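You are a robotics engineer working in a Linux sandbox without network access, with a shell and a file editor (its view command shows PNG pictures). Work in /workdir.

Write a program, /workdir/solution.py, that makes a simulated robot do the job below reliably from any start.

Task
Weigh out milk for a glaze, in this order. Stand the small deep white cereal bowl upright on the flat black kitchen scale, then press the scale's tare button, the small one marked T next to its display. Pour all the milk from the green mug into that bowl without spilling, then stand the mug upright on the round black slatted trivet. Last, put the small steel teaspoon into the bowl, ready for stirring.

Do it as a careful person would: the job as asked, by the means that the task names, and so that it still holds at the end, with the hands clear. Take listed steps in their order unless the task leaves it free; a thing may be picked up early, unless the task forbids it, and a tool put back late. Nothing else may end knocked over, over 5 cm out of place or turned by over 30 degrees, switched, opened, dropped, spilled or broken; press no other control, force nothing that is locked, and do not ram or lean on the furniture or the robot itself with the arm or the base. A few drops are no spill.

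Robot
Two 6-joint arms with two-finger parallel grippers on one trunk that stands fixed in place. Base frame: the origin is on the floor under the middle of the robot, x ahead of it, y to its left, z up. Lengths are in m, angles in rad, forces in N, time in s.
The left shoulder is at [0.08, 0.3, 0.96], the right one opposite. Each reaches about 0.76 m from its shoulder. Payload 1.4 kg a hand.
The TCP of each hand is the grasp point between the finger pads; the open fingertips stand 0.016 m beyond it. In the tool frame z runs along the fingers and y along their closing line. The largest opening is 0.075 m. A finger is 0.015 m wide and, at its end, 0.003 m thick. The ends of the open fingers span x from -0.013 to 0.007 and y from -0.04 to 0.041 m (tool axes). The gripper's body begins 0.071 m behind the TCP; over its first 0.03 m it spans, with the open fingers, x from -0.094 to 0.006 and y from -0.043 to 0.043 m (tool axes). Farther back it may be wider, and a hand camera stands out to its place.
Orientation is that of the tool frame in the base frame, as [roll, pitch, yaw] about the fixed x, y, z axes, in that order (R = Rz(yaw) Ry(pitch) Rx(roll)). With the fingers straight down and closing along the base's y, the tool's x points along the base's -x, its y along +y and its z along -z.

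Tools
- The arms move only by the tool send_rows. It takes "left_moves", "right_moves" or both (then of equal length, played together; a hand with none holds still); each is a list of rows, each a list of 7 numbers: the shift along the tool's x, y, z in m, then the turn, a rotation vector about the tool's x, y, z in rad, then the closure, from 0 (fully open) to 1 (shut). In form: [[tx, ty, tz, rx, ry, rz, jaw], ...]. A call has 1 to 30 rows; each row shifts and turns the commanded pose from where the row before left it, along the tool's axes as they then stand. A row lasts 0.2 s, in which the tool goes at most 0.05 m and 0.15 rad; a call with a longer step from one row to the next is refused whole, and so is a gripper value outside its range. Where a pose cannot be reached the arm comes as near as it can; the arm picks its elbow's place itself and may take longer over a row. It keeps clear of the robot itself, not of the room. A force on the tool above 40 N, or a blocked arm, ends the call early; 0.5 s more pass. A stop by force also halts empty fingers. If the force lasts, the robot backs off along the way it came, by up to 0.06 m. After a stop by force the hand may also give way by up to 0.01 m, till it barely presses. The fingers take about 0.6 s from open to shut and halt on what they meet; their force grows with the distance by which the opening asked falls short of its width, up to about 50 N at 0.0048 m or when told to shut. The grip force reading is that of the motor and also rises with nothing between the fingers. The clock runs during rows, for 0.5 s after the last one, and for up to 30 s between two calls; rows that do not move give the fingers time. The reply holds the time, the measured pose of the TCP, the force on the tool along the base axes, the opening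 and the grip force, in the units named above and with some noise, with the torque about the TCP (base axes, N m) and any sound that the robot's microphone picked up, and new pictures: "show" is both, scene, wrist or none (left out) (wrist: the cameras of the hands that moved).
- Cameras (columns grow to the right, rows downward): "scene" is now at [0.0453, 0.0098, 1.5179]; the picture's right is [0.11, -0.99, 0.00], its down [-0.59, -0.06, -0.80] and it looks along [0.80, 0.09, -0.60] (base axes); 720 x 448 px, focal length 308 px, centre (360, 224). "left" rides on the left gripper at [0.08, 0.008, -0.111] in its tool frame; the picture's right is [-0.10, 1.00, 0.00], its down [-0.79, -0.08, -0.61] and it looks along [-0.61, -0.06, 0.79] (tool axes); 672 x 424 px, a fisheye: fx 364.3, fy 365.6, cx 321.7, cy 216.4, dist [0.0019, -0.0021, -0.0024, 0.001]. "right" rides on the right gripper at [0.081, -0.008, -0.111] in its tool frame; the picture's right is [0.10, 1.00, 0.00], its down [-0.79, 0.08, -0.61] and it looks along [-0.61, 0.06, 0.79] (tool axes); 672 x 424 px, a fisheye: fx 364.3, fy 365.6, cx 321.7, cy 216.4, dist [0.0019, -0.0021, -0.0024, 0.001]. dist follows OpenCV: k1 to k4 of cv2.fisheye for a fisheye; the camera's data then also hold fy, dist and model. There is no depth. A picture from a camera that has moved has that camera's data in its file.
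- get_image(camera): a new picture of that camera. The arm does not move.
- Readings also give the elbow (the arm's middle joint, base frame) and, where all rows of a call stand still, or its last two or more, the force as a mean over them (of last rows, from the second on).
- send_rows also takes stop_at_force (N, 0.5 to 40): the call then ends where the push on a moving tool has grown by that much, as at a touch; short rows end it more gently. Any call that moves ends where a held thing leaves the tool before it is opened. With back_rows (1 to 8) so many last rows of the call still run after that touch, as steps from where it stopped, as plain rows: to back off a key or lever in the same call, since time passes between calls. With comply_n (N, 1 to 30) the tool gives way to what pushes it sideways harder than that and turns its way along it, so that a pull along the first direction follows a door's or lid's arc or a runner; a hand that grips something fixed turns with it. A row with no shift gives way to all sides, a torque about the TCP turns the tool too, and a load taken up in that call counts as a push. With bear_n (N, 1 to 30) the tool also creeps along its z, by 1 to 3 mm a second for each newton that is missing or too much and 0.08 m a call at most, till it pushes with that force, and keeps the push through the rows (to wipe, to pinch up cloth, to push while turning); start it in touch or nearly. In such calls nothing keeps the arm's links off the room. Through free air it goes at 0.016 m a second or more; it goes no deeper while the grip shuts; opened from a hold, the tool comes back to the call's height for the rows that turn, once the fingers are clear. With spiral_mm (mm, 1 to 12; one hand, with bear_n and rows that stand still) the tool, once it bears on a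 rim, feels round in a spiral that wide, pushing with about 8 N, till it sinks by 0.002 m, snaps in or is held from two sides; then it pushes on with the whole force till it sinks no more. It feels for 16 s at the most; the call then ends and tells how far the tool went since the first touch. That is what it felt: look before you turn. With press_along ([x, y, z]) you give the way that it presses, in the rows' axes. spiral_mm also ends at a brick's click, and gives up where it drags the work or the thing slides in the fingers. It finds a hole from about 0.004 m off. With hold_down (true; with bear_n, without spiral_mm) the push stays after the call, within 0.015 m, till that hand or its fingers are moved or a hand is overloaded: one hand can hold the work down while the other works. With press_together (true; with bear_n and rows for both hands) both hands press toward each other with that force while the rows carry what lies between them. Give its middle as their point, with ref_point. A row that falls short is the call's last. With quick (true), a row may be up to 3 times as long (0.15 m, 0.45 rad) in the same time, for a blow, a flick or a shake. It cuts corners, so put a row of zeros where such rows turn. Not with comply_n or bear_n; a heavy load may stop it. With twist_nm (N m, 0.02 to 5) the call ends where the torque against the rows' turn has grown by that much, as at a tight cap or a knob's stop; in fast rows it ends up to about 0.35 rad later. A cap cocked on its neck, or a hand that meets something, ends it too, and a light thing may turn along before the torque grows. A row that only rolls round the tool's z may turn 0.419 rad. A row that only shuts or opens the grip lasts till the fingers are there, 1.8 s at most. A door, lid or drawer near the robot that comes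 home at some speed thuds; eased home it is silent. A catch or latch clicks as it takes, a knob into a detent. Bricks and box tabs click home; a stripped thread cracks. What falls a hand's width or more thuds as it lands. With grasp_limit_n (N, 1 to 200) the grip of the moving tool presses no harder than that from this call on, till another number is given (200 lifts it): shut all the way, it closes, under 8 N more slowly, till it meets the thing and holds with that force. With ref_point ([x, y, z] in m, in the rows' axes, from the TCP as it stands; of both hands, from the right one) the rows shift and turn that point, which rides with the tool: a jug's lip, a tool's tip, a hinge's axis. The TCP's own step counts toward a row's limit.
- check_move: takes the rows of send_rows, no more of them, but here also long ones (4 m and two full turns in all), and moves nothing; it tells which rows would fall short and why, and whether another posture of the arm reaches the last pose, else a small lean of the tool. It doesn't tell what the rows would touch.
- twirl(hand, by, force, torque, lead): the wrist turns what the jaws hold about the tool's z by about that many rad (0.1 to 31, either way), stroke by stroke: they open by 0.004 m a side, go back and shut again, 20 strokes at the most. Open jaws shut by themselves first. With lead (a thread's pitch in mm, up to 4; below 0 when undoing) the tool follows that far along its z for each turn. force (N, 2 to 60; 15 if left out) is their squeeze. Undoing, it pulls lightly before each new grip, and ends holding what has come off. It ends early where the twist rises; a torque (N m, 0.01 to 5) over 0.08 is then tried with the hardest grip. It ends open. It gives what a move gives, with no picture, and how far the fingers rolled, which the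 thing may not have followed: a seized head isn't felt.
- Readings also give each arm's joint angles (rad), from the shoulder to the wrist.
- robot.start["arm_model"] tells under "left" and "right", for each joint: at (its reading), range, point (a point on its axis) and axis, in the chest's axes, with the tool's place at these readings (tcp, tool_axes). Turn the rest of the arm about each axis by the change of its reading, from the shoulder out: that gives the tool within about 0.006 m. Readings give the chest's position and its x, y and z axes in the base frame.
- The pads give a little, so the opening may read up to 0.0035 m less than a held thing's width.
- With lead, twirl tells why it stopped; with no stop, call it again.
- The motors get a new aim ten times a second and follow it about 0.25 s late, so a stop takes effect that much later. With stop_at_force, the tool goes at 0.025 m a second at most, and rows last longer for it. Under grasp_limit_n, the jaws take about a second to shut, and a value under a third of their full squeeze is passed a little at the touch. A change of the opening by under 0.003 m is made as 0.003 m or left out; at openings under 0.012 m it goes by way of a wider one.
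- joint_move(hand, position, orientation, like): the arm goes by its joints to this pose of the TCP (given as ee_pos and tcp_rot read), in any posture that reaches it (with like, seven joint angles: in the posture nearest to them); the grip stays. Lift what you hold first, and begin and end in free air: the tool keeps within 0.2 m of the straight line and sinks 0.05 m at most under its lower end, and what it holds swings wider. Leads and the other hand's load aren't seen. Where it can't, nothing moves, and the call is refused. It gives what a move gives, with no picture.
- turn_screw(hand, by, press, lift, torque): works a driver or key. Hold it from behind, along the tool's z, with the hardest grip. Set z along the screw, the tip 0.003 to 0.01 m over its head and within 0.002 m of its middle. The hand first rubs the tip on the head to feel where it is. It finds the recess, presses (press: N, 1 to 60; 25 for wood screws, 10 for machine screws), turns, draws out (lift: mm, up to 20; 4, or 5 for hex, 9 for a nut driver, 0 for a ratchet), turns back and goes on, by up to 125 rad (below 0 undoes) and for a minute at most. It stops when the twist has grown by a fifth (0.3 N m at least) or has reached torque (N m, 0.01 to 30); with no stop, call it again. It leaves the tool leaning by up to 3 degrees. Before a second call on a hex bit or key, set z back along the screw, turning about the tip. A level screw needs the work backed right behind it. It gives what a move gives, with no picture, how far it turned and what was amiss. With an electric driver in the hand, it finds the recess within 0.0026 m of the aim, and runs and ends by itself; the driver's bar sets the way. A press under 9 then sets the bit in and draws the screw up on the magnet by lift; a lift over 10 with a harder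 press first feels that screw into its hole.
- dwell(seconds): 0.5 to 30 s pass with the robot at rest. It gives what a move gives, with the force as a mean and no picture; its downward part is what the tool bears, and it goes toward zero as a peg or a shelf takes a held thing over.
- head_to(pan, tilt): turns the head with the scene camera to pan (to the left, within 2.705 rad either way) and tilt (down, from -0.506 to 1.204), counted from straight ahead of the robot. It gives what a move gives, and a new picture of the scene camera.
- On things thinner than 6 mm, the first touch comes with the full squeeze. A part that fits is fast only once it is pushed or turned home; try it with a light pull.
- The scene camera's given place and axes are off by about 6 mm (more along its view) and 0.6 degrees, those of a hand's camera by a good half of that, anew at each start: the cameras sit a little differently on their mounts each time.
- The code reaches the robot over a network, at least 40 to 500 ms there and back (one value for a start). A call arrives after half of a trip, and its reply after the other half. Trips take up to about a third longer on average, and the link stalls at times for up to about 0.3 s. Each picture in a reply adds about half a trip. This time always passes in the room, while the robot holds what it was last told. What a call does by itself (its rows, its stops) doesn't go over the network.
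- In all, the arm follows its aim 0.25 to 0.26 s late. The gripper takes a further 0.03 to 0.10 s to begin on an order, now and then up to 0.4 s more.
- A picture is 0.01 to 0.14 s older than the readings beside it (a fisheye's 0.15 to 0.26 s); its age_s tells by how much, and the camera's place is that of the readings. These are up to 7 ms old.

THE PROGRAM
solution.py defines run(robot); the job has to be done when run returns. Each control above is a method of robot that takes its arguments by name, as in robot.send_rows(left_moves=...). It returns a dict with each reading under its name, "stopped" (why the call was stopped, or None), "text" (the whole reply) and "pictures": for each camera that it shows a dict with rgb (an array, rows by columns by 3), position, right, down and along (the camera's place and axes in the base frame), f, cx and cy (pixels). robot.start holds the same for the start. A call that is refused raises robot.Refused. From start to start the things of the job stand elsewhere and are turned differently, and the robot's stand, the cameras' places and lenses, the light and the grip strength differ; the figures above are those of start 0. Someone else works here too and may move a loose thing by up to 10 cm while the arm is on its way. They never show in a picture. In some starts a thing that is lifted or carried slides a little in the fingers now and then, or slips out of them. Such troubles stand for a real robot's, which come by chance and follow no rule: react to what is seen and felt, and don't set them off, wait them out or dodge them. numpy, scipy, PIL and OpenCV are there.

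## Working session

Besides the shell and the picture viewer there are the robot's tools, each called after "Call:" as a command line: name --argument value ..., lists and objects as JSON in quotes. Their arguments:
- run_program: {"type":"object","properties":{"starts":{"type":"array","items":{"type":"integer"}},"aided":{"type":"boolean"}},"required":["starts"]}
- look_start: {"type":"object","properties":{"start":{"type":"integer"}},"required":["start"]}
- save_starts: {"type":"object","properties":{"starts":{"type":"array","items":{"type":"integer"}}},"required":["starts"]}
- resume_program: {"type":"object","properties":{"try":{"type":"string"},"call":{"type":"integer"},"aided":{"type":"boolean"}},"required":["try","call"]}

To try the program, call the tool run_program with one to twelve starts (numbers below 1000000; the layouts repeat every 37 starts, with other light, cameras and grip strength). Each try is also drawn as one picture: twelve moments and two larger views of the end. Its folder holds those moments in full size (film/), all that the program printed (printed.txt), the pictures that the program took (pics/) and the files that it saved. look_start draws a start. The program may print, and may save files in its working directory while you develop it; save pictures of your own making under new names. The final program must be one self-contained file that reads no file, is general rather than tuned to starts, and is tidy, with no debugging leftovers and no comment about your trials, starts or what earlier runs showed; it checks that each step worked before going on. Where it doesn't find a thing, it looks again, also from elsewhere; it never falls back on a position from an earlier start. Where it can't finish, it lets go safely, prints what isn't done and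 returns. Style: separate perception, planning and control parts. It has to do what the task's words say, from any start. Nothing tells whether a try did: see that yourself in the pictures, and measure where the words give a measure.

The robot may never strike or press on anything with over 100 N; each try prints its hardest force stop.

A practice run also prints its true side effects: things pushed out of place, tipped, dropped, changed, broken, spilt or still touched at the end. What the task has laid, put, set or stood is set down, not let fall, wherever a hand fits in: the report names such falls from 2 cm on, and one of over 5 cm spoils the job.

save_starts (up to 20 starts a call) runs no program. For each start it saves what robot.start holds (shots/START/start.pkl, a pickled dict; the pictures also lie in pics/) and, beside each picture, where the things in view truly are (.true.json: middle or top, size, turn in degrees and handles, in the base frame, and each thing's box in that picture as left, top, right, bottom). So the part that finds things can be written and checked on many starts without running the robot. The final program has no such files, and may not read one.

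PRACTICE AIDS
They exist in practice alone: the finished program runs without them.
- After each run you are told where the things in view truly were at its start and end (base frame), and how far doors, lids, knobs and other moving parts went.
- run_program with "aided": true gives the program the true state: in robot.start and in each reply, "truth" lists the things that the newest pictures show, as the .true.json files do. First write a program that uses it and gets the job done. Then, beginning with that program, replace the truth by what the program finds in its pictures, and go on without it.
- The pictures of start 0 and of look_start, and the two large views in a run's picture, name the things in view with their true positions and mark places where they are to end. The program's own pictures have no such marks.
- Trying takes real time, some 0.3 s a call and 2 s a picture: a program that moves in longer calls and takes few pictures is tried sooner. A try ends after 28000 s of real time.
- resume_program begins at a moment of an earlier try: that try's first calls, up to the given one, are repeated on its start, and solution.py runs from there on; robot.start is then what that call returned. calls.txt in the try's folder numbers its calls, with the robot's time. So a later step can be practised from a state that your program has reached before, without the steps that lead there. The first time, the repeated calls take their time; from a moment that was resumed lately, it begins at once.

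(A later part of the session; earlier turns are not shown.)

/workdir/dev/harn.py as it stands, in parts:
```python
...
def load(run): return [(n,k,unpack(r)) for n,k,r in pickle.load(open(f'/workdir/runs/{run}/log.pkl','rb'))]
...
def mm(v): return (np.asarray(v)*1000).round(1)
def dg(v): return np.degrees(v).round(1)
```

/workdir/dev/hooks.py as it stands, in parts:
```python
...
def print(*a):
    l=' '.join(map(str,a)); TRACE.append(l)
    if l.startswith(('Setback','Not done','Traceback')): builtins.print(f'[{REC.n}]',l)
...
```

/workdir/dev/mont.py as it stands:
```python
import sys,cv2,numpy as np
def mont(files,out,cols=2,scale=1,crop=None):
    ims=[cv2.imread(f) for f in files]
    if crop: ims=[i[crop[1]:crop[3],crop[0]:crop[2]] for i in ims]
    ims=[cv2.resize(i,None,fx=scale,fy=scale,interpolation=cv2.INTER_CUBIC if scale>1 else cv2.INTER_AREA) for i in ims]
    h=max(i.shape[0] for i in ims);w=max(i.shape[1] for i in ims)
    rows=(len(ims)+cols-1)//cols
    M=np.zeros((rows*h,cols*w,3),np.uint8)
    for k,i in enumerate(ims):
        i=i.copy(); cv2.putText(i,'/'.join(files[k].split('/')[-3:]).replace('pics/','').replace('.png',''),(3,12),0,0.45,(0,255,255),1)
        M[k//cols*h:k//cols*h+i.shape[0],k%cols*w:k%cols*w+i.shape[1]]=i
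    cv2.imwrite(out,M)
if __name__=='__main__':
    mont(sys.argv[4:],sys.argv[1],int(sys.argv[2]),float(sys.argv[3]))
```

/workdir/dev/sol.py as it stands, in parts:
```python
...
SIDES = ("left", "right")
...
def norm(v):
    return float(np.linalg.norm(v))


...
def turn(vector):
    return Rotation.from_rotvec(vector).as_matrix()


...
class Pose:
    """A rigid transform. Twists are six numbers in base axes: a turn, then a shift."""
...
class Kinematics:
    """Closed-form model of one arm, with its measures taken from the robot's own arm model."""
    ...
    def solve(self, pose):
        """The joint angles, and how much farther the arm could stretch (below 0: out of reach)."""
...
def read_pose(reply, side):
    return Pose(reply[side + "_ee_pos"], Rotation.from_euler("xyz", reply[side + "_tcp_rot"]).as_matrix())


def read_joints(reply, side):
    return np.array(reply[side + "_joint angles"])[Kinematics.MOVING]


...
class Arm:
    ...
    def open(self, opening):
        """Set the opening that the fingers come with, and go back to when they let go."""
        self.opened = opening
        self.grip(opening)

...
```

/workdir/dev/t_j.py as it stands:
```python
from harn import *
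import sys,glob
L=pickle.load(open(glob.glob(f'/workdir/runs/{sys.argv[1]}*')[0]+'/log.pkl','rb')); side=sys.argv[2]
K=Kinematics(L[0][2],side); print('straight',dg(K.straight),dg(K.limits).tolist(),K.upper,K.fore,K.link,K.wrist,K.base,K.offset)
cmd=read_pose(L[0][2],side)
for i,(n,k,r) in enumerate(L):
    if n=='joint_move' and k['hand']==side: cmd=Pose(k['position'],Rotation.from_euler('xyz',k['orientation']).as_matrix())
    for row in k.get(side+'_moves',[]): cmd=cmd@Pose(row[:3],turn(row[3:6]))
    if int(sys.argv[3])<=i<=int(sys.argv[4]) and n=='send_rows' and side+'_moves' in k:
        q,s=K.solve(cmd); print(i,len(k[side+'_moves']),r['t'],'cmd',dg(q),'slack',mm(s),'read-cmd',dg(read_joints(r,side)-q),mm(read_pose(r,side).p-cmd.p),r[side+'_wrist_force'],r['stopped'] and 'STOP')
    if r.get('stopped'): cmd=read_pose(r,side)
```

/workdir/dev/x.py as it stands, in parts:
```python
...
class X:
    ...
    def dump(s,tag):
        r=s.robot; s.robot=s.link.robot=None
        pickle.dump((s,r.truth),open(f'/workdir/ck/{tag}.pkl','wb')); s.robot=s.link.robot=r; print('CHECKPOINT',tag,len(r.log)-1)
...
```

```bash
cd /workdir; sed -n 12,75p runs/048_start62/trace.txt | cut -c1-230; cd dev; python t_j.py 048_start62 left 19 56
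```

```text
[  8    16] view left bowl 65 -15 -50
[ 12    21]  left {'scale': 1.0, 'bowl': 0.05} hand [0.1, -3.4, 1.3] 0.2 | scale [2.4, -3.5] -1.0 bowl [-17.9, -85.2] mug [-1.4, -1.0] 73.8 trivet [-8.1, 0.2] spoon [-7.0, 1.9] -1.0
[ 12    21]  locate bowl True [734.8, 413.7, 880.0] -153.1 1.00 | scale [1.9, -3.0] -0.7 bowl [7.8, -1.3] mug [-1.0, -1.0] 73.8 trivet [-7.0, 0.3] spoon [-7.0, 1.9] -1.0
Setback: the bowl is not where it was.
[ 12    21] recover
[ 13    22]  withdraw left
[ 17    30]  survey
[ 18    31]   scene {'scale': 0.85, 'trivet': 0.98, 'bowl': 0.91, 'mug': 0.74} | scale [1.5, -2.8] -0.6 bowl [7.0, -1.7] mug [-1.0, -0.9] 73.8 trivet [-7.0, 0.4] spoon [-7.0, 1.9] -1.0
[ 18    31] ===== stand_bowl
[ 18    31] survey scale trivet bowl mug spoon
[ 19    32]  scene {'scale': 0.84, 'trivet': 0.98, 'bowl': 0.95, 'mug': 0.75} | scale [1.3, -2.7] -0.6 bowl [6.5, -2.0] mug [-1.1, -0.7] 73.8 trivet [-7.0, 0.4] spoon [-7.0, 1.9] -1.0
[ 19    32]  locate spoon True [530.5, 155.3, 880.0] -83.0 0.27 | scale [1.3, -2.7] -0.6 bowl [6.5, -2.0] mug [-1.1, -0.7] 73.8 trivet [-7.0, 0.4] spoon [1.5, 0.3] -1.0
[ 19    32] view left scale 60
[ 22    37]  left {'scale': 1.0, 'bowl': 1.0, 'mug': 0.9} hand [-0.4, -0.0, 0.6] 0.1 | scale [1.9, -2.8] -0.6 bowl [7.0, -1.6] mug [-0.8, -1.0] 73.8 trivet [-6.7, 0.2] spoon [1.5, 0.3] -1.0
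[ 22    37] view left bowl 65 -15 -50
[ 25    42]  left {'bowl': 1.0} hand [0.4, -2.8, -0.4] 0.3 | scale [1.0, -2.3] -0.3 bowl [3.8, -1.1] mug [-0.7, -1.0] 73.8 trivet [-5.5, 0.4] spoon [1.5, 0.3] -1.0
[ 25    42] plan_bowl_grasp pitch 49.4 (0.0s)
[ 25    42] reach_for left bowl [56.7, -38.5, 57.0] 0.036
[ 27    46]  lag left [1.3, -0.5, 9.5] [-0.0, -1.7, 1.8, -1.6, -0.1, 0.1] lead [0.2, 0.8, -0.6, 0.5, 0.3, 0.3]
      #29> stops so far: 1, the hardest at 40 N
      #29> stopped in row 3 (left hand): the force on the tool passed its limit at 40 N (the readings are from after the stop); the commanded pose is now the measured one
Setback: send_rows was stopped: stopped in row 3 (left hand): the force on the tool passed its limit at 40 N (the readings are from after the stop); the commanded pose is now the measured one.
[ 29    49] recover
      #30> stops so far: 1, the hardest at 40 N
[ 30    50]  withdraw left
      #31> stops so far: 2, the hardest at 40 N
      #31> stopped in row 5 (left hand): the force on the tool passed its limit at 40 N (the readings are from after the stop); the commanded pose is now the measured one
Setback: send_rows was stopped: stopped in row 5 (left hand): the force on the tool passed its limit at 40 N (the readings are from after the stop); the commanded pose is now the measured one.
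[ 31    52] recover
      #32> stops so far: 2, the hardest at 40 N
[ 32    53]  withdraw left
      #33> stops so far: 2, the hardest at 40 N
[ 33    55]   lag left [-4.8, 1.2, 20.1] [-0.2, -2.3, -0.3, 0.7, -0.1, -0.4] lead [0.2, -0.8, 0.6, 0.5, 0.3, 0.3]
      #34> stops so far: 2, the hardest at 40 N
[ 34    58]   lag left [-5.4, -2.1, 6.4] [-1.2, -2.5, 0.6, -0.0, -1.5, -0.4] lead [-0.2, -0.8, 0.6, 0.5, -0.3, -0.3]
      #35> stops so far: 2, the hardest at 40 N
      #36> stops so far: 2, the hardest at 40 N
      #37> stops so far: 2, the hardest at 40 N
[ 37    62]  withdraw right
      #38> stops so far: 2, the hardest at 40 N
      #39> stops so far: 2, the hardest at 40 N
      #40> stops so far: 2, the hardest at 40 N
      #41> stops so far: 2, the hardest at 40 N
[ 41    68]  survey
[ 42    69]   scene {'scale': 0.84, 'trivet': 0.98, 'bowl': 0.95, 'mug': 0.75} | scale [0.9, -2.3] -0.3 bowl [3.7, -1.2] mug [-0.7, -0.9] 73.8 trivet [-5.6, 0.4] spoon [1.5, 0.3] -1.0
[ 42    69] ===== stand_bowl
[ 42    69] survey scale trivet bowl mug spoon
[ 43    70]  scene {'scale': 0.84, 'trivet': 0.98, 'bowl': 0.95, 'mug': 0.74} | scale [0.8, -2.3] -0.3 bowl [3.7, -1.4] mug [-0.8, -0.9] 73.8 trivet [-5.8, 0.4] spoon [1.5, 0.3] -1.0
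[ 43    70]  locate spoon True [529.8, 154.6, 880.0] -82.5 0.28 | scale [0.8, -2.3] -0.3 bowl [3.7, -1.4] mug [-0.8, -0.9] 73.8 trivet [-5.8, 0.4] spoon [0.8, -0.4] -0.5
[ 43    70] view left scale 60
      #44> stops so far: 2, the hardest at 40 N
      #45> stops so far: 2, the hardest at 40 N
[ 46    75]  left {'scale': 1.0, 'bowl': 1.0, 'mug': 0.92} hand [-0.5, 0.2, 0.4] 0.1 | scale [1.1, -2.4] -0.3 bowl [3.8, -1.3] mug [-0.5, -1.1] 73.8 trivet [-5.4, 0.2] spoon [0.8, -0.4] -0.5
[ 46    75] view left bowl 65 -15 -50
      #47> stops so far: 2, the hardest at 40 N
      #48> stops so far: 2, the hardest at 40 N
[ 49    80]  left {'bowl': 0.98} hand [0.3, -0.8, -0.4] 0.0 | scale [1.0, -2.2] -0.2 bowl [3.2, -1.0] mug [-0.5, -1.0] 73.8 trivet [-5.1, 0.4] spoon [0.8, -0.4] -0.5
[ 49    80] plan_bowl_grasp pitch 49.4 (0.1s)
[ 49    80] reach_for left bowl [68.6, -0.3, 57.0] 0.036
      #50> stops so far: 2, the hardest at 40 N
      #51> stops so far: 2, the hardest at 40 N
      #52> stops so far: 2, the hardest at 40 N
      #53> stops so far: 3, the hardest at 40 N
      #53> stopped (left hand): the force on the tool passed its limit at 40 N (the readings are from after the stop); the commanded pose is now the measured one
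straight 13.8 [[-148.0, 173.0], [-88.0, 118.0], [2.0, 175.0], [-88.0, 88.0], [2.0, 178.0], [-118.0, 118.0]] 0.2639921400345094 0.2522320360303187 0.07400139000000003 [-0.0440278   0.         -0.16637698] [0.0598 0.3    0.9599] 0.020000249998437525
20 15 36.2 cmd [18.2 38.9 54.2 41.7 91.2 -3.1] slack 31.8 read-cmd [-0.  -1.1  1.2 -0.2  0.1 -0.1] [-2.7  1.8  2.5] [-13.2, 5.0, -3.5] None
23 11 40.7 cmd [-19.5  43.4  47.8  44.3  73.9  26.8] slack 22.6 read-cmd [ 0.3 -0.8  0.7 -0.5  0.4 -0.5] [ 0.1 -2.3  3. ] [-12.5, -4.3, -5.0] None
26 2 43.5 cmd [-19.5  43.4  47.8  44.3  73.9  26.8] slack 22.6 read-cmd [ 0.3 -0.6  0.5 -0.4  0.4 -0.1] [ 0.2 -2.4  3.7] [-3.5, -1.9, -0.8] None
27 9 46.0 cmd [ -5.3  54.5  29.1  62.6 121.2  68.4] slack 4.6 read-cmd [-0.2 -2.5  2.5 -2.1 -0.5 -0.2] [ 0.8  0.2 14.7] [-12.3, 0.6, -2.9] None
28 3 47.2 cmd [ -5.1  55.5  28.3  63.3 121.3  67.8] slack 4.1 read-cmd [-0.3 -0.9  2.7 -1.5 -0.3  0.1] [-1.1  1.5 -4.9] [12.1, 1.3, 4.8] None
29 3 49.0 cmd [ -5.   53.6  28.1  63.4 120.7  67.8] slack 4.0 read-cmd [-0.4 -0.   5.2 -0.8  0.3  0.2] [ -8.5   3.2 -29.4] [12.7, 2.3, 2.9] STOP
30 2 50.1 cmd [ -5.3  53.7  33.1  62.6 121.   68. ] slack 7.3 read-cmd [ 0.1  0.3 -1.1 -0.3  0.   0. ] [3.8 0.2 5.2] [9.7, 0.2, 2.8] None
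31 10 51.7 cmd [ -2.6  41.2  45.4  60.5 122.3  71. ] slack 19.6 read-cmd [ -1.9  12.8 -14.2   7.2  -1.1  -2.2] [ 13.1  16.3 -49.3] [15.4, 0.6, 4.2] STOP
32 2 52.7 cmd [ -4.4  54.5  30.3  68.2 121.2  68.8] slack 5.4 read-cmd [-0.1 -0.4  0.8 -0.3 -0.1 -0.1] [-0.5  0.1 -0.5] [9.0, -0.1, 0.3] None
33 10 55.4 cmd [ -1.8  38.3  49.2  61.9 122.4  72. ] slack 24.5 read-cmd [-0.4 -1.5 -0.9  0.2 -0.5 -0.7] [-1.   2.  18.3] [7.1, 0.8, 3.6] None
34 12 58.4 cmd [-25.7 -20.5 102.8  63.5  85.7 -12.3] slack 147.9 read-cmd [-1.  -1.7 -0.1 -0.5 -1.2 -0.1] [-1.5  0.4  8.7] [1.9, 0.7, 3.3] None
36 2 60.7 cmd [-25.7 -20.5 102.8  63.5  85.7 -12.3] slack 147.9 read-cmd [-0.1 -0.5  0.3 -0.4 -0.1  0.1] [ 0.3 -0.   0.7] [-1.8, -0.2, -1.1] None
44 15 74.2 cmd [18.4 38.9 54.3 41.5 91.  -3.3] slack 32.0 read-cmd [-0.1 -0.5  0.   0.3  0.  -0.2] [-0.8  2.3  3.9] [-6.8, 2.7, -2.3] None
47 11 78.6 cmd [-19.8  42.7  49.1  43.7  73.5  26.3] slack 24.3 read-cmd [ 0.2 -0.7  0.   0.4  0.4 -0.2] [-1.1 -1.8  5.7] [-6.1, -2.8, -2.3] None
50 2 81.7 cmd [-19.8  42.7  49.1  43.7  73.5  26.3] slack 24.3 read-cmd [ 0.2 -0.3 -0.7  0.6  0.4 -0.3] [ 0.1 -1.2  6.3] [-3.5, -1.7, -0.8] None
51 18 86.0 cmd [-14.5  45.8  36.   62.3  58.5 -77.9] slack 9.7 read-cmd [-0.2 -1.   0.6 -0.4  0.5  0.3] [-1.7  3.1  5.9] [-3.0, -1.0, -0.4] None
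52 3 87.3 cmd [-14.2  54.3  29.1  62.9  58.5 -77.8] slack 4.6 read-cmd [-0.2 -1.4  1.  -1.1  0.4  0. ] [0.5 3.8 9.8] [-12.1, -3.8, -3.3] None
54 2 90.1 cmd [-14.5  54.3  33.7  62.6  58.9 -77.7] slack 7.8 read-cmd [-0.   0.5 -0.1  0.1  0.  -0.1] [ 0.   0.3 -5.2] [13.5, 4.9, 3.1] None
55 10 92.7 cmd [-17.2  41.9  46.1  60.4  57.6 -80.8] slack 20.3 read-cmd [ 0.5  0.8 -1.   1.7  0.3  0.3] [-1.8 -3.9 -5.3] [13.0, 5.4, 4.7] None
56 14 96.2 cmd [-26.  -20.4 102.7  63.5  86.3 -11.7] slack 147.8 read-cmd [ 0.1 -0.7 -1.2  0.2 -0.4 -0.2] [ 1.  -1.2  9.8] [3.4, 2.2, 4.5] None
```

```bash
cd /workdir; grep -n -A75 '===== lay_spoon' runs/048_start44/trace.txt | head -70 | cut -c1-230; python dev/mont.py /tmp/m.png 3 0.8 $(ls runs/048_start44/ov_1[3-6]*.jpg | head -9)
```

```text
89:[132   267] ===== lay_spoon
90-[132   267] take_spoon
91-[132   267]  survey spoon bowl
92-[133   269]   scene {'scale': 0.78, 'trivet': 1.0, 'bowl': 0.94, 'mug': 0.62} | scale [-1.9, 4.4] 0.0 bowl [-1.0, 4.3] mug [-3.7, 5.2] -0.6 trivet [-5.7, 7.7] spoon [-6.5, 18.1] -0.5
93-[133   269]   locate spoon True [520.0, 311.2, 880.0] -114.5 0.26 | scale [-1.9, 4.4] 0.0 bowl [-1.0, 4.3] mug [-3.7, 5.2] -0.6 trivet [-5.7, 7.7] spoon [-3.0, 4.2] 0.5
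94-[133   269]  plan_spoon_grasp pitch 75.6 near finger up -8.0 lean 11.9 (0.1s)
95-[136   275]  left {'scale': 1.0} hand [0.1, 0.1, 0.8] 0.2 | scale [-2.1, 4.4] 0.0 bowl [-1.3, 4.3] mug [-4.0, 5.2] -0.6 trivet [-6.0, 7.7] spoon [-3.0, 4.2] 0.5
96-[136   275]  locate spoon True [519.2, 309.0, 880.0] -114.5 0.24 | scale [-2.1, 4.4] 0.0 bowl [-1.3, 4.3] mug [-4.0, 5.2] -0.6 trivet [-6.0, 7.7] spoon [-3.8, 2.0] 0.5
97-[136   275]  plan_spoon_grasp pitch 75.6 near finger up -8.0 lean 11.9 (0.1s)
98-[142   287]  lift left spoon 0.0
99-[142   287]   tip in spoon frame [11.5, 1.7, 5.9] force [-2.2, -0.8, 0.1] 0
100-[143   288]   grip 0.0 -> 4.5
101-[144   291]   lag left [1.5, 0.4, 8.3] [-0.0, -0.3, -1.5, 1.0, -0.0, 0.3] lead [-0.2, -0.9, -1.2, 0.9, -0.0, 0.3]
102-[144   291]   true (2, 0.92)
103-[144   291]   -> opening 4.5 weight 0.0
104-[144   291] plan_spoon_rest pitch 42.0 slope 41.2 (1.0s)
105-      #145> stopped in row 11 (left hand): the held thing left the tool; the commanded pose is now the measured one
106-Setback: send_rows was stopped: stopped in row 11 (left hand): the held thing left the tool; the commanded pose is now the measured one.
107-[145   296] recover
108-[146   297]  withdraw left
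109-[147   300]   lag left [-2.6, 0.7, 10.4] [-0.1, -0.7, -0.9, 0.6, -0.3, -0.4] lead [-0.2, -0.8, 0.6, 0.5, -0.3, -0.3]
110-[151   308]  withdraw right
111-[155   315]  survey
112-[156   316]   scene {'scale': 0.78, 'trivet': 1.0, 'bowl': 0.94, 'mug': 0.61} | scale [-2.2, 4.4] 0.0 bowl [-1.2, 4.3] mug [-4.1, 5.3] -0.6 trivet [-6.1, 7.8] spoon [-11.0, -81.8] 23.7
113:[156   316] ===== lay_spoon
114-[156   316] view left bowl 50 -20 70
115-[159   323]  left {'scale': 1.0, 'trivet': 0.82, 'bowl': 0.98, 'mug': 0.73} hand [1.3, 0.1, 1.7] 0.3 | scale [-2.1, 4.6] 0.0 bowl [-1.3, 4.5] mug [-3.7, 5.5] -0.6 trivet [-5.7, 7.9] spoon [-11.0, -81.8] 23.7
116-[159   323] steel_in_bowl 0.0 (0.0s)
117-[159   323] view left bowl 50 20 -70
118-[162   332]  left {'scale': 1.0, 'bowl': 1.0} hand [0.1, -1.5, 0.0] 0.1 | scale [-2.3, 4.7] 0.0 bowl [-1.5, 4.7] mug [-3.7, 5.6] -0.6 trivet [-5.7, 8.0] spoon [-11.0, -81.8] 23.7
119-[162   332] steel_in_bowl 0.0 (0.0s)
120-[164   338] take_spoon
121-[164   338]  survey spoon bowl
122-[165   339]   scene {'scale': 0.78, 'trivet': 1.0, 'bowl': 0.94, 'mug': 0.57} | scale [-2.3, 4.7] 0.0 bowl [-1.5, 4.7] mug [-3.7, 5.7] -0.6 trivet [-5.8, 8.1] spoon [-11.0, -81.8] 23.7
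123-[165   339]   locate spoon True [607.3, 311.4, 880.0] -154.0 0.27 | scale [-2.3, 4.7] 0.0 bowl [-1.5, 4.7] mug [-3.7, 5.7] -0.6 trivet [-5.8, 8.1] spoon [-3.7, 4.4] -1.0
124-Setback: there is no way to take the spoon.
125-[165   339] recover
126-[165   339]  survey
127-[166   342]   scene {'scale': 0.78, 'trivet': 1.0, 'bowl': 0.94, 'mug': 0.62} | scale [-2.3, 4.7] 0.0 bowl [-1.5, 4.7] mug [-3.8, 5.8] -0.6 trivet [-5.9, 8.2] spoon [-3.7, 4.4] -1.0
128:[166   342] ===== lay_spoon
129-[166   342] view left bowl 50 -20 70
130-[169   348]  left {'scale': 0.98, 'trivet': 0.77, 'bowl': 1.0, 'mug': 0.78} hand [0.7, 0.0, 1.7] 0.3 | scale [-2.2, 4.8] 0.0 bowl [-1.5, 4.8] mug [-3.6, 5.9] -0.6 trivet [-5.6, 8.2] spoon [-3.7, 4.4] -1.0
131-[169   348] steel_in_bowl 0.00018959143046734286 (0.0s)
132-[169   348] view left bowl 50 20 -70
133-[172   357]  left {'scale': 1.0, 'bowl': 0.97} hand [0.1, -0.7, -0.1] 0.1 | scale [-2.3, 4.9] 0.0 bowl [-1.6, 4.9] mug [-3.7, 6.0] -0.6 trivet [-5.6, 8.3] spoon [-3.7, 4.4] -1.0
134-[172   357] steel_in_bowl 0.0 (0.0s)
135-[174   363] take_spoon
136-[174   363]  survey spoon bowl
137-[175   365]   scene {'scale': 0.77, 'trivet': 1.0, 'bowl': 0.94, 'mug': 0.61} | scale [-2.3, 4.9] 0.0 bowl [-1.6, 4.9] mug [-3.7, 6.0] -0.6 trivet [-5.7, 8.3] spoon [-3.7, 4.4] -1.0
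138-[175   365]   locate spoon True [607.0, 311.3, 880.0] -153.5 0.27 | scale [-2.3, 4.9] 0.0 bowl [-1.6, 4.9] mug [-3.7, 6.0] -0.6 trivet [-5.7, 8.3] spoon [-4.0, 4.3] -0.5
139-Setback: there is no way to take the spoon.
140-[175   365] recover
141-[175   365]  survey
142-[176   367]   scene {'scale': 0.78, 'trivet': 1.0, 'bowl': 0.94, 'mug': 0.61} | scale [-2.3, 4.9] 0.0 bowl [-1.6, 4.9] mug [-3.7, 6.1] -0.6 trivet [-5.8, 8.4] spoon [-4.0, 4.3] -0.5
143:[176   367] ===== lay_spoon
144-[176   367] view left bowl 50 -20 70
145-[179   374]  left {'scale': 0.98, 'trivet': 0.92, 'bowl': 1.0, 'mug': 0.71} hand [0.4, -0.0, 1.3] 0.2 | scale [-2.3, 4.9] 0.0 bowl [-1.6, 5.0] mug [-3.6, 6.1] -0.6 trivet [-5.5, 8.4] spoon [-4.0, 4.3] -0.5
146-[179   374] steel_in_bowl 0.0 (0.0s)
147-[179   374] view left bowl 50 20 -70
148-[182   383]  left {'scale': 1.0, 'bowl': 1.0} hand [0.1, -0.6, -0.1] 0.1 | scale [-2.3, 5.0] 0.0 bowl [-1.7, 5.0] mug [-3.6, 6.2] -0.6 trivet [-5.5, 8.4] spoon [-4.0, 4.3] -0.5
149-[182   383] steel_in_bowl 0.0 (0.0s)
150-[184   388] take_spoon
151-[184   388]  survey spoon bowl
152-[185   390]   scene {'scale': 0.78, 'trivet': 1.0, 'bowl': 0.94, 'mug': 0.6} | scale [-2.3, 5.0] 0.0 bowl [-1.7, 5.0] mug [-3.6, 6.2] -0.6 trivet [-5.6, 8.5] spoon [-4.0, 4.3] -0.5
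153-[185   390]   locate spoon True [607.5, 312.0, 880.0] -153.5 0.27 | scale [-2.3, 5.0] 0.0 bowl [-1.7, 5.0] mug [-3.6, 6.2] -0.6 trivet [-5.6, 8.5] spoon [-3.5, 5.0] -0.5
154-Setback: there is no way to take the spoon.
155-[185   390] recover
156-[185   390]  survey
157-[186   392]   scene {'scale': 0.78, 'trivet': 1.0, 'bowl': 0.94, 'mug': 0.61} | scale [-2.3, 5.0] 0.0 bowl [-1.7, 5.0] mug [-3.6, 6.3] -0.6 trivet [-5.7, 8.5] spoon [-3.5, 5.0] -0.5
158:[186   392] ===== lay_spoon
```

View /tmp/m.png

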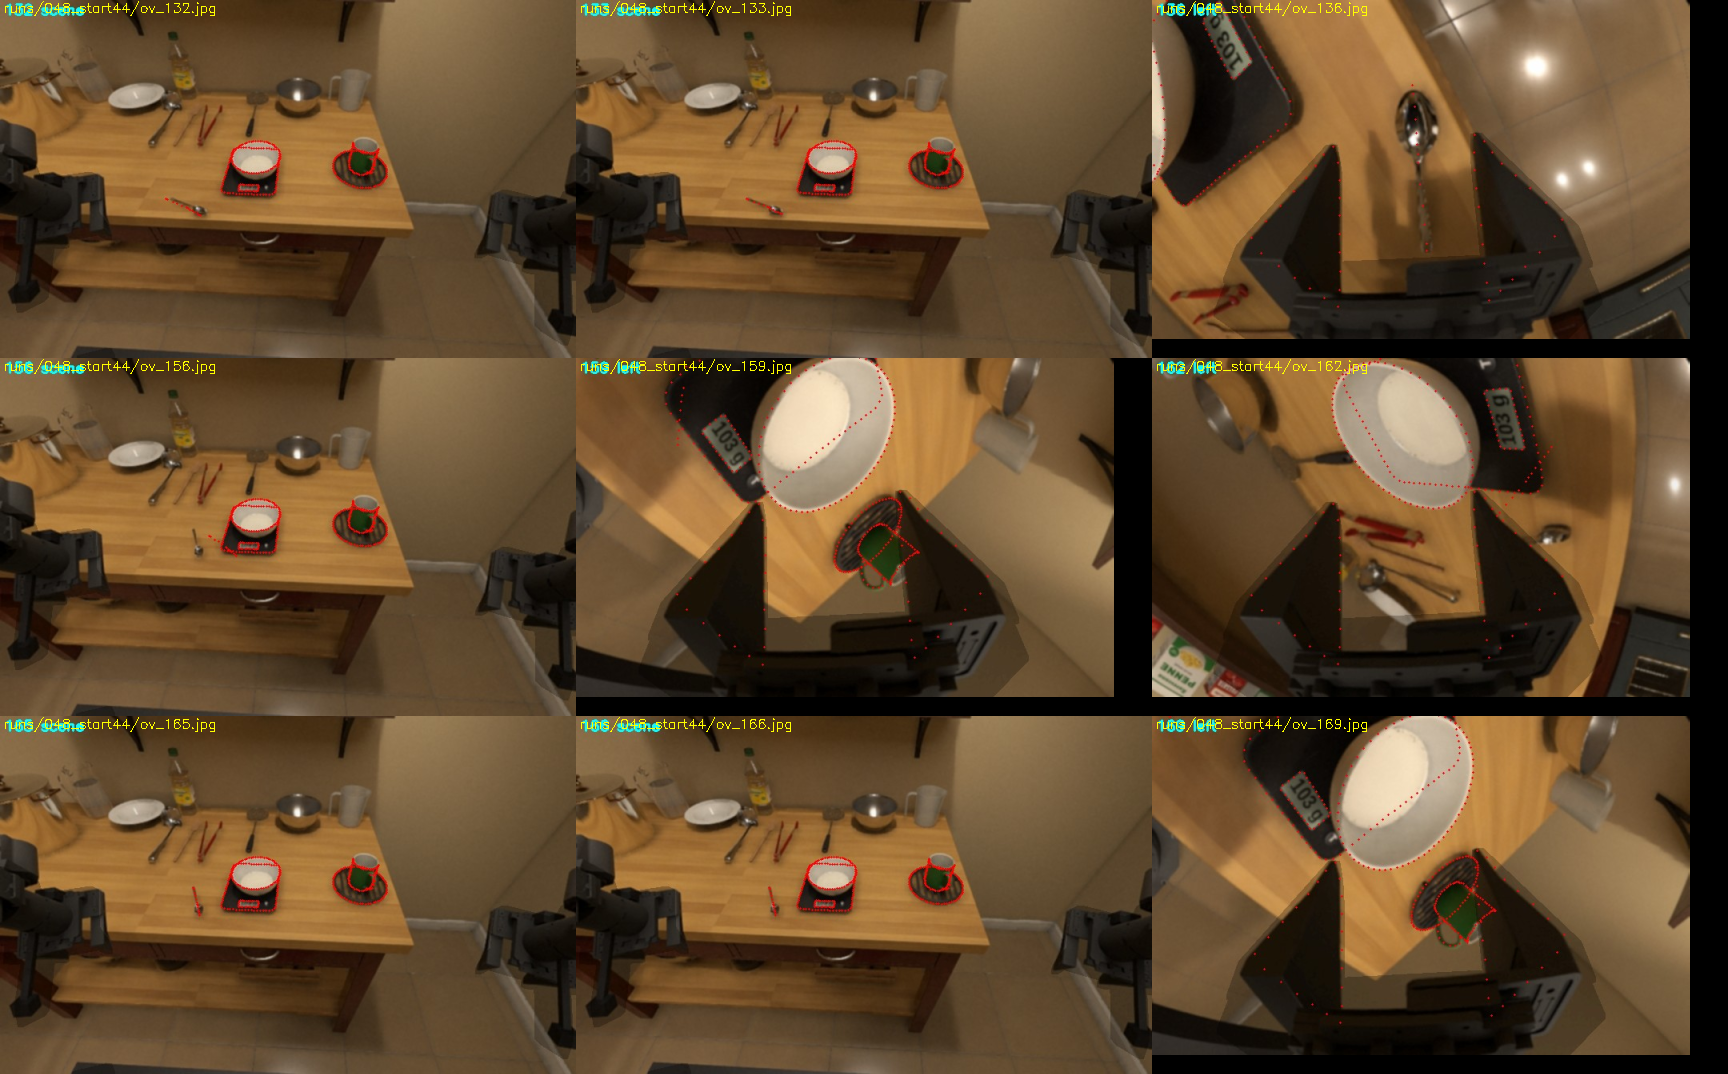

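```bash
cd /workdir/dev; cat > t_stops.py <<'E'
from harn import *
import glob,os
rows=[]
for d in sorted(glob.glob('/workdir/runs/0[2-9]*')):
    if not os.path.exists(d+'/log.pkl'): continue
    L=pickle.load(open(d+'/log.pkl','rb'))
    if 'arm_model' not in L[0][2] or L[0][2]['t']>0.1: continue
    for side in SIDES:
        K=Kinematics(L[0][2],side); cmd=read_pose(L[0][2],side); last=L[0][2]
        for i,(n,k,r) in enumerate(L):
            if n=='refused' or 't' not in r: continue
            if n=='joint_move' and k['hand']==side: cmd=Pose(k['position'],Rotation.from_euler('xyz',k['orientation']).as_matrix())
            mv=k.get(side+'_moves',[]); s0=K.solve(cmd)[1]
            for row in mv: cmd=cmd@Pose(row[:3],turn(row[3:6]))
            q,s=K.solve(cmd); qr=read_joints(r,side); still=not np.abs(np.array(mv).reshape(-1,7)[:,:6]).sum()
            if r.get('stopped'):
                if side in r['stopped'] and 'left the tool' not in r['stopped']: print(os.path.basename(d),side,i,n,len(mv),'slack',mm(s0),mm(s),dg(qr),r[side+'_opening'],r['stopped'][:75])
                cmd=read_pose(r,side)
            else: rows.append((os.path.basename(d),side,i,s,still,norm(read_pose(r,side).p-read_pose(last,side).p),dg(qr-q),r[side+'_opening'],dg(q)))
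            last=r
pickle.dump(rows,open('/tmp/st.pkl','wb'))
edges=[0,.0045,.006,.008,.011,.015,.02,.03,.05]
for a,b in zip(edges,edges[1:]):
    v=[r for r in rows if a<=r[3]<b and r[7]>.02]; st=np.array([r[5] for r in v if r[4]]); e=np.array([np.abs(r[6][1:3]).max() for r in v])
    print(a,len(v),'lag pct',np.percentile(e,[50,90,99,100]).round(1),'still',len(st),mm(np.percentile(st,[50,90,100])))
for r in rows:
    if r[3]<.011 and r[7]>.02 and (np.abs(r[6][1:3]).max()>2.6 or r[4] and r[5]>.005): print(r[0],r[1],r[2],mm(r[3]),r[4],mm(r[5]),r[6],r[8])
E
OMP_NUM_THREADS=1 python t_stops.py
```

```text
028_start19 right 171 send_rows 3 slack 79.6 73.1 [  31.8   53.1   77.6  -41.1   84.7 -105.4] 0.014 stopped in row 3 (right hand): the arm was blocked; the commanded pose is n
028_start19 right 211 send_rows 3 slack 79.2 73.1 [  31.5   52.8   77.8  -40.9   83.  -106.1] 0.0139 stopped in row 3 (right hand): the arm was blocked; the commanded pose is n
028_start19 right 255 send_rows 3 slack 79.9 74.5 [  30.2   52.6   78.7  -41.1   77.6 -106.2] 0.0137 stopped in row 3 (right hand): the arm was blocked; the commanded pose is n
028_start30 left 166 send_rows 2 slack 36.6 36.6 [ 25.5  50.9  57.1  82.5 110.6 -65.6] 0.002 stopped in row 2 (left hand): the force on the tool passed its limit at 40 
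028_start30 right 82 send_rows 8 slack 11.8 10.0 [18.6 61.8 39.3 14.2 79.1 -6.6] 0.0136 stopped in row 8 (right hand): the arm was blocked; the commanded pose is n
031_start7 right 124 send_rows 2 slack 58.7 58.6 [24.3 43.1 70.9  7.8 88.3 -1.2] 0.0123 stopped in row 2 (right hand): the arm was blocked; the commanded pose is n
033_start32 right 103 send_rows 10 slack 33.1 3.7 [ 19.9  59.8  34.   31.2  78.9 -10. ] 0.0125 stopped in row 10 (right hand): the arm was blocked; the commanded pose is 
033_start32 right 109 send_rows 6 slack 8.1 0.8 [ 19.9  60.8  25.5  40.4  78.8 -10.1] 0.0125 stopped in row 6 (right hand): the force on the tool passed its limit at 40
033_start32 right 123 send_rows 9 slack 3.7 4.0 [ 27.2  59.7  31.1  32.   96.  -25. ] 0.0125 stopped in row 9 (right hand): the arm was blocked; the commanded pose is n
038_start2 left 49 send_rows 3 slack 4.6 6.3 [-0.9 61.2 29.7 86.5 99.4 89.9] 0.009 stopped in row 2 (left hand): the force on the tool passed its limit at 40 
045_start48 left 22 send_rows 2 slack 31.0 31.0 [ -6.6  45.6  52.8  54.4  69.5 -67.6] 0.0044 stopped in row 1 (left hand): the force on the tool passed its limit at 40 
048_start62 left 29 send_rows 3 slack 4.1 4.0 [ -5.3  53.6  33.3  62.5 121.   68. ] 0.036 stopped in row 3 (left hand): the force on the tool passed its limit at 40 
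048_start62 left 31 send_rows 10 slack 7.3 19.6 [ -4.5  54.   31.2  67.7 121.2  68.8] 0.036 stopped in row 5 (left hand): the force on the tool passed its limit at 40 
048_start62 left 53 dwell 0 slack 4.6 4.6 [-14.5  54.3  33.7  62.6  58.9 -77.8] 0.036 stopped (left hand): the force on the tool passed its limit at 40 N (the re
048_start62 left 75 send_rows 3 slack 4.6 4.4 [-14.3  56.3  32.1  64.5  58.8 -77.7] 0.036 stopped in row 3 (left hand): the force on the tool passed its limit at 40 
048_start71 right 268 send_rows 21 slack 27.5 41.7 [  28.2   65.3   62.7  -58.    79.5 -108.2] 0.0124 stopped in row 21 (right hand): the arm was blocked; the commanded pose is 
0 26 lag pct [10.  10.8 11.4 11.4] still 6 [1.5 2.8 3.7]
0.0045 169 lag pct [1.  2.2 3.2 4.7] still 23 [1.6 6.  7.9]
0.006 80 lag pct [0.8 1.8 2.5 2.6] still 15 [ 3.6  7.5 11.6]
0.008 162 lag pct [0.9 1.6 2.  2.1] still 33 [0.7 3.1 5.3]
0.011 217 lag pct [ 0.8  1.6 15.1 15.9] still 55 [1.1 2.7 5.1]
0.015 280 lag pct [ 0.8  1.5 12.1 12.3] still 77 [0.9 2.8 6.8]
0.02 512 lag pct [ 0.8  1.4  6.2 17.6] still 115 [0.8 2.2 6.2]
0.03 620 lag pct [ 0.8  1.3 14.4 19.6] still 146 [0.6 2.  6. ]
028_start31 right 100 6.9 True 5.8 [-0.2  0.6 -0.8  0.8 -0.2 -0.2] [  3.4  62.1  32.6  34.1  52.6 -28.9]
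033_start2 right 72 9.9 True 5.3 [-0.2 -0.7  1.1 -2.1 -0.9 -0.2] [ 21.9  64.2  36.3   8.8 136.4  19.4]
033_start32 left 172 4.6 True 7.9 [-0.2 -0.7  2.  -1.   0.1 -0.3] [ 0.8 61.2 29.  87.4 69.5 94. ]
033_start32 left 185 4.6 True 6.0 [-0.2  0.4 -1.3  0.9  0.6 -0.1] [ 0.8 61.3 29.  87.4 69.4 94.4]
039_start2 left 10 4.6 False 272.4 [-0.   0.8 -2.8  1.4  0.5 -0.4] [-11.9  45.5  29.   74.2  76.2  30.5]
041_start18 left 28 5.1 True 6.3 [-0.  -0.6  1.9 -1.  -0.1  0.1] [ 17.5  58.8  29.9  86.1 103.7 -84.8]
043_start73 left 155 4.6 True 5.7 [-0.2 -0.2 -0.2  0.3  0.1 -0.3] [  7.9  59.9  29.1  77.6  78.1 101.9]
045_start55 left 156 5.5 False 13.7 [-0.2 -1.   3.  -1.7 -0.1  0. ] [ 28.9  61.2  30.6  81.7 106.1 -74.8]
046_start58 right 70 7.6 True 5.1 [-0.   0.5  0.3 -0.2 -0.2 -0. ] [21.8 60.3 33.5 22.9 95.3  4.2]
046_start58 right 71 7.6 True 8.2 [-0.   0.5 -1.2  0.9 -0.2 -0. ] [21.8 60.3 33.5 22.9 95.3  4.2]
046_start58 right 106 4.6 False 45.3 [-0.2 -1.6  2.7 -1.8 -0.4 -0.2] [ 39.3  56.1  29.   41.9 139.8  31.5]
046_start59 right 75 4.7 False 58.5 [-0.3  2.2 -4.7  2.5 -0.4  0.2] [ 43.5  55.8  29.3  73.  157.4  69.1]
046_start59 right 76 4.6 False 38.7 [-0.2  2.4 -3.6  1.4 -0.4  0.3] [ 43.4  50.7  29.1  78.  157.4  69. ]
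046_start60 right 80 4.6 False 40.8 [-0.  -1.5  2.8 -2.2 -0.7 -0.2] [ 44.6  51.1  29.   68.2 146.5  58.7]
046_start62 left 161 9.6 True 5.2 [ -0.2  -1.1   1.3 -12.8   0.5  -0.4] [ 12.9  54.8  35.9  86.   74.7 106.9]
048_start62 left 28 4.1 False 27.5 [-0.3 -0.9  2.7 -1.5 -0.3  0.1] [ -5.1  55.5  28.3  63.3 121.3  67.8]
048_start62 left 30 7.3 True 6.4 [ 0.1  0.3 -1.1 -0.3  0.   0. ] [ -5.3  53.7  33.1  62.6 121.   68. ]
048_start62 left 54 7.8 True 5.2 [-0.   0.5 -0.1  0.1  0.  -0.1] [-14.5  54.3  33.7  62.6  58.9 -77.7]
048_start62 left 76 6.5 True 11.6 [-0.  -0.6 -0.7 -0.6  0.  -0.1] [-14.3  56.3  31.9  64.5  58.8 -77.5]
048_start71 right 119 4.4 False 8.5 [  0.6  -5.9  11.3 -11.5  -0.6   0.2] [ 22.7  70.   28.7   2.9 109.3   1.7]
048_start71 right 120 4.2 False 2.7 [  0.5  -6.   11.1 -11.6  -1.    0.2] [ 22.6  70.4  28.4   3.2 110.    1.8]
048_start71 right 121 4.2 False 1.3 [  0.5  -5.5  10.3 -11.2  -1.    0.2] [ 22.6  70.4  28.4   3.2 110.    1.9]
048_start71 right 122 4.2 False 0.1 [  0.5  -5.5  10.3 -11.2  -1.    0.1] [ 22.6  70.4  28.4   3.2 110.    1.9]
048_start71 right 123 4.2 False 0.4 [  0.5  -5.2   9.9 -11.   -0.9   0. ] [ 22.6  70.4  28.4   3.2 110.    2. ]
048_start71 right 124 4.2 True 2.0 [  0.5  -5.2   9.9 -10.6  -1.    0. ] [ 22.6  70.4  28.4   3.2 110.    2. ]
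048_start71 right 125 4.2 True 1.9 [  0.5  -5.1  10.3 -11.   -1.    0. ] [ 22.6  70.4  28.4   3.2 110.    2. ]
048_start71 right 127 4.2 True 3.7 [  0.6  -4.8  10.4 -10.9  -1.6   0.3] [ 22.6  70.4  28.4   3.2 110.    2. ]
048_start71 right 148 4.4 False 7.8 [  0.1  -5.4  11.4 -11.1  -0.3   0. ] [ 22.   70.1  28.8   2.7 108.3   1.7]
048_start71 right 149 4.3 False 1.1 [  0.1  -5.1  10.3 -10.4  -0.6   0.1] [ 22.1  70.4  28.5   3.  109.2   1.8]
048_start71 right 150 4.3 False 0.2 [  0.1  -5.1  10.3 -10.4  -0.5   0.2] [ 22.   70.4  28.5   3.  108.8   1.7]
048_start71 right 151 4.3 False 0.2 [  0.1  -5.   10.1 -10.3  -0.4   0.2] [ 22.   70.4  28.5   3.  108.7   1.7]
048_start71 right 152 4.3 False 0.0 [  0.1  -5.   10.1 -10.3  -0.3   0.3] [ 22.   70.4  28.5   3.  108.6   1.6]
048_start71 right 153 4.3 True 1.2 [  0.1  -5.   10.1 -10.4  -0.3   0.2] [ 22.   70.4  28.5   3.  108.6   1.6]
048_start71 right 154 4.3 True 1.2 [ -0.   -4.9  10.  -10.5  -0.2   0.2] [ 22.   70.4  28.5   3.  108.6   1.6]
048_start71 right 189 5.0 False 7.2 [ 0.1 -1.7  2.7 -1.8  0.   0.1] [ 17.7  66.9  29.8   8.7 114.7   5.4]
```

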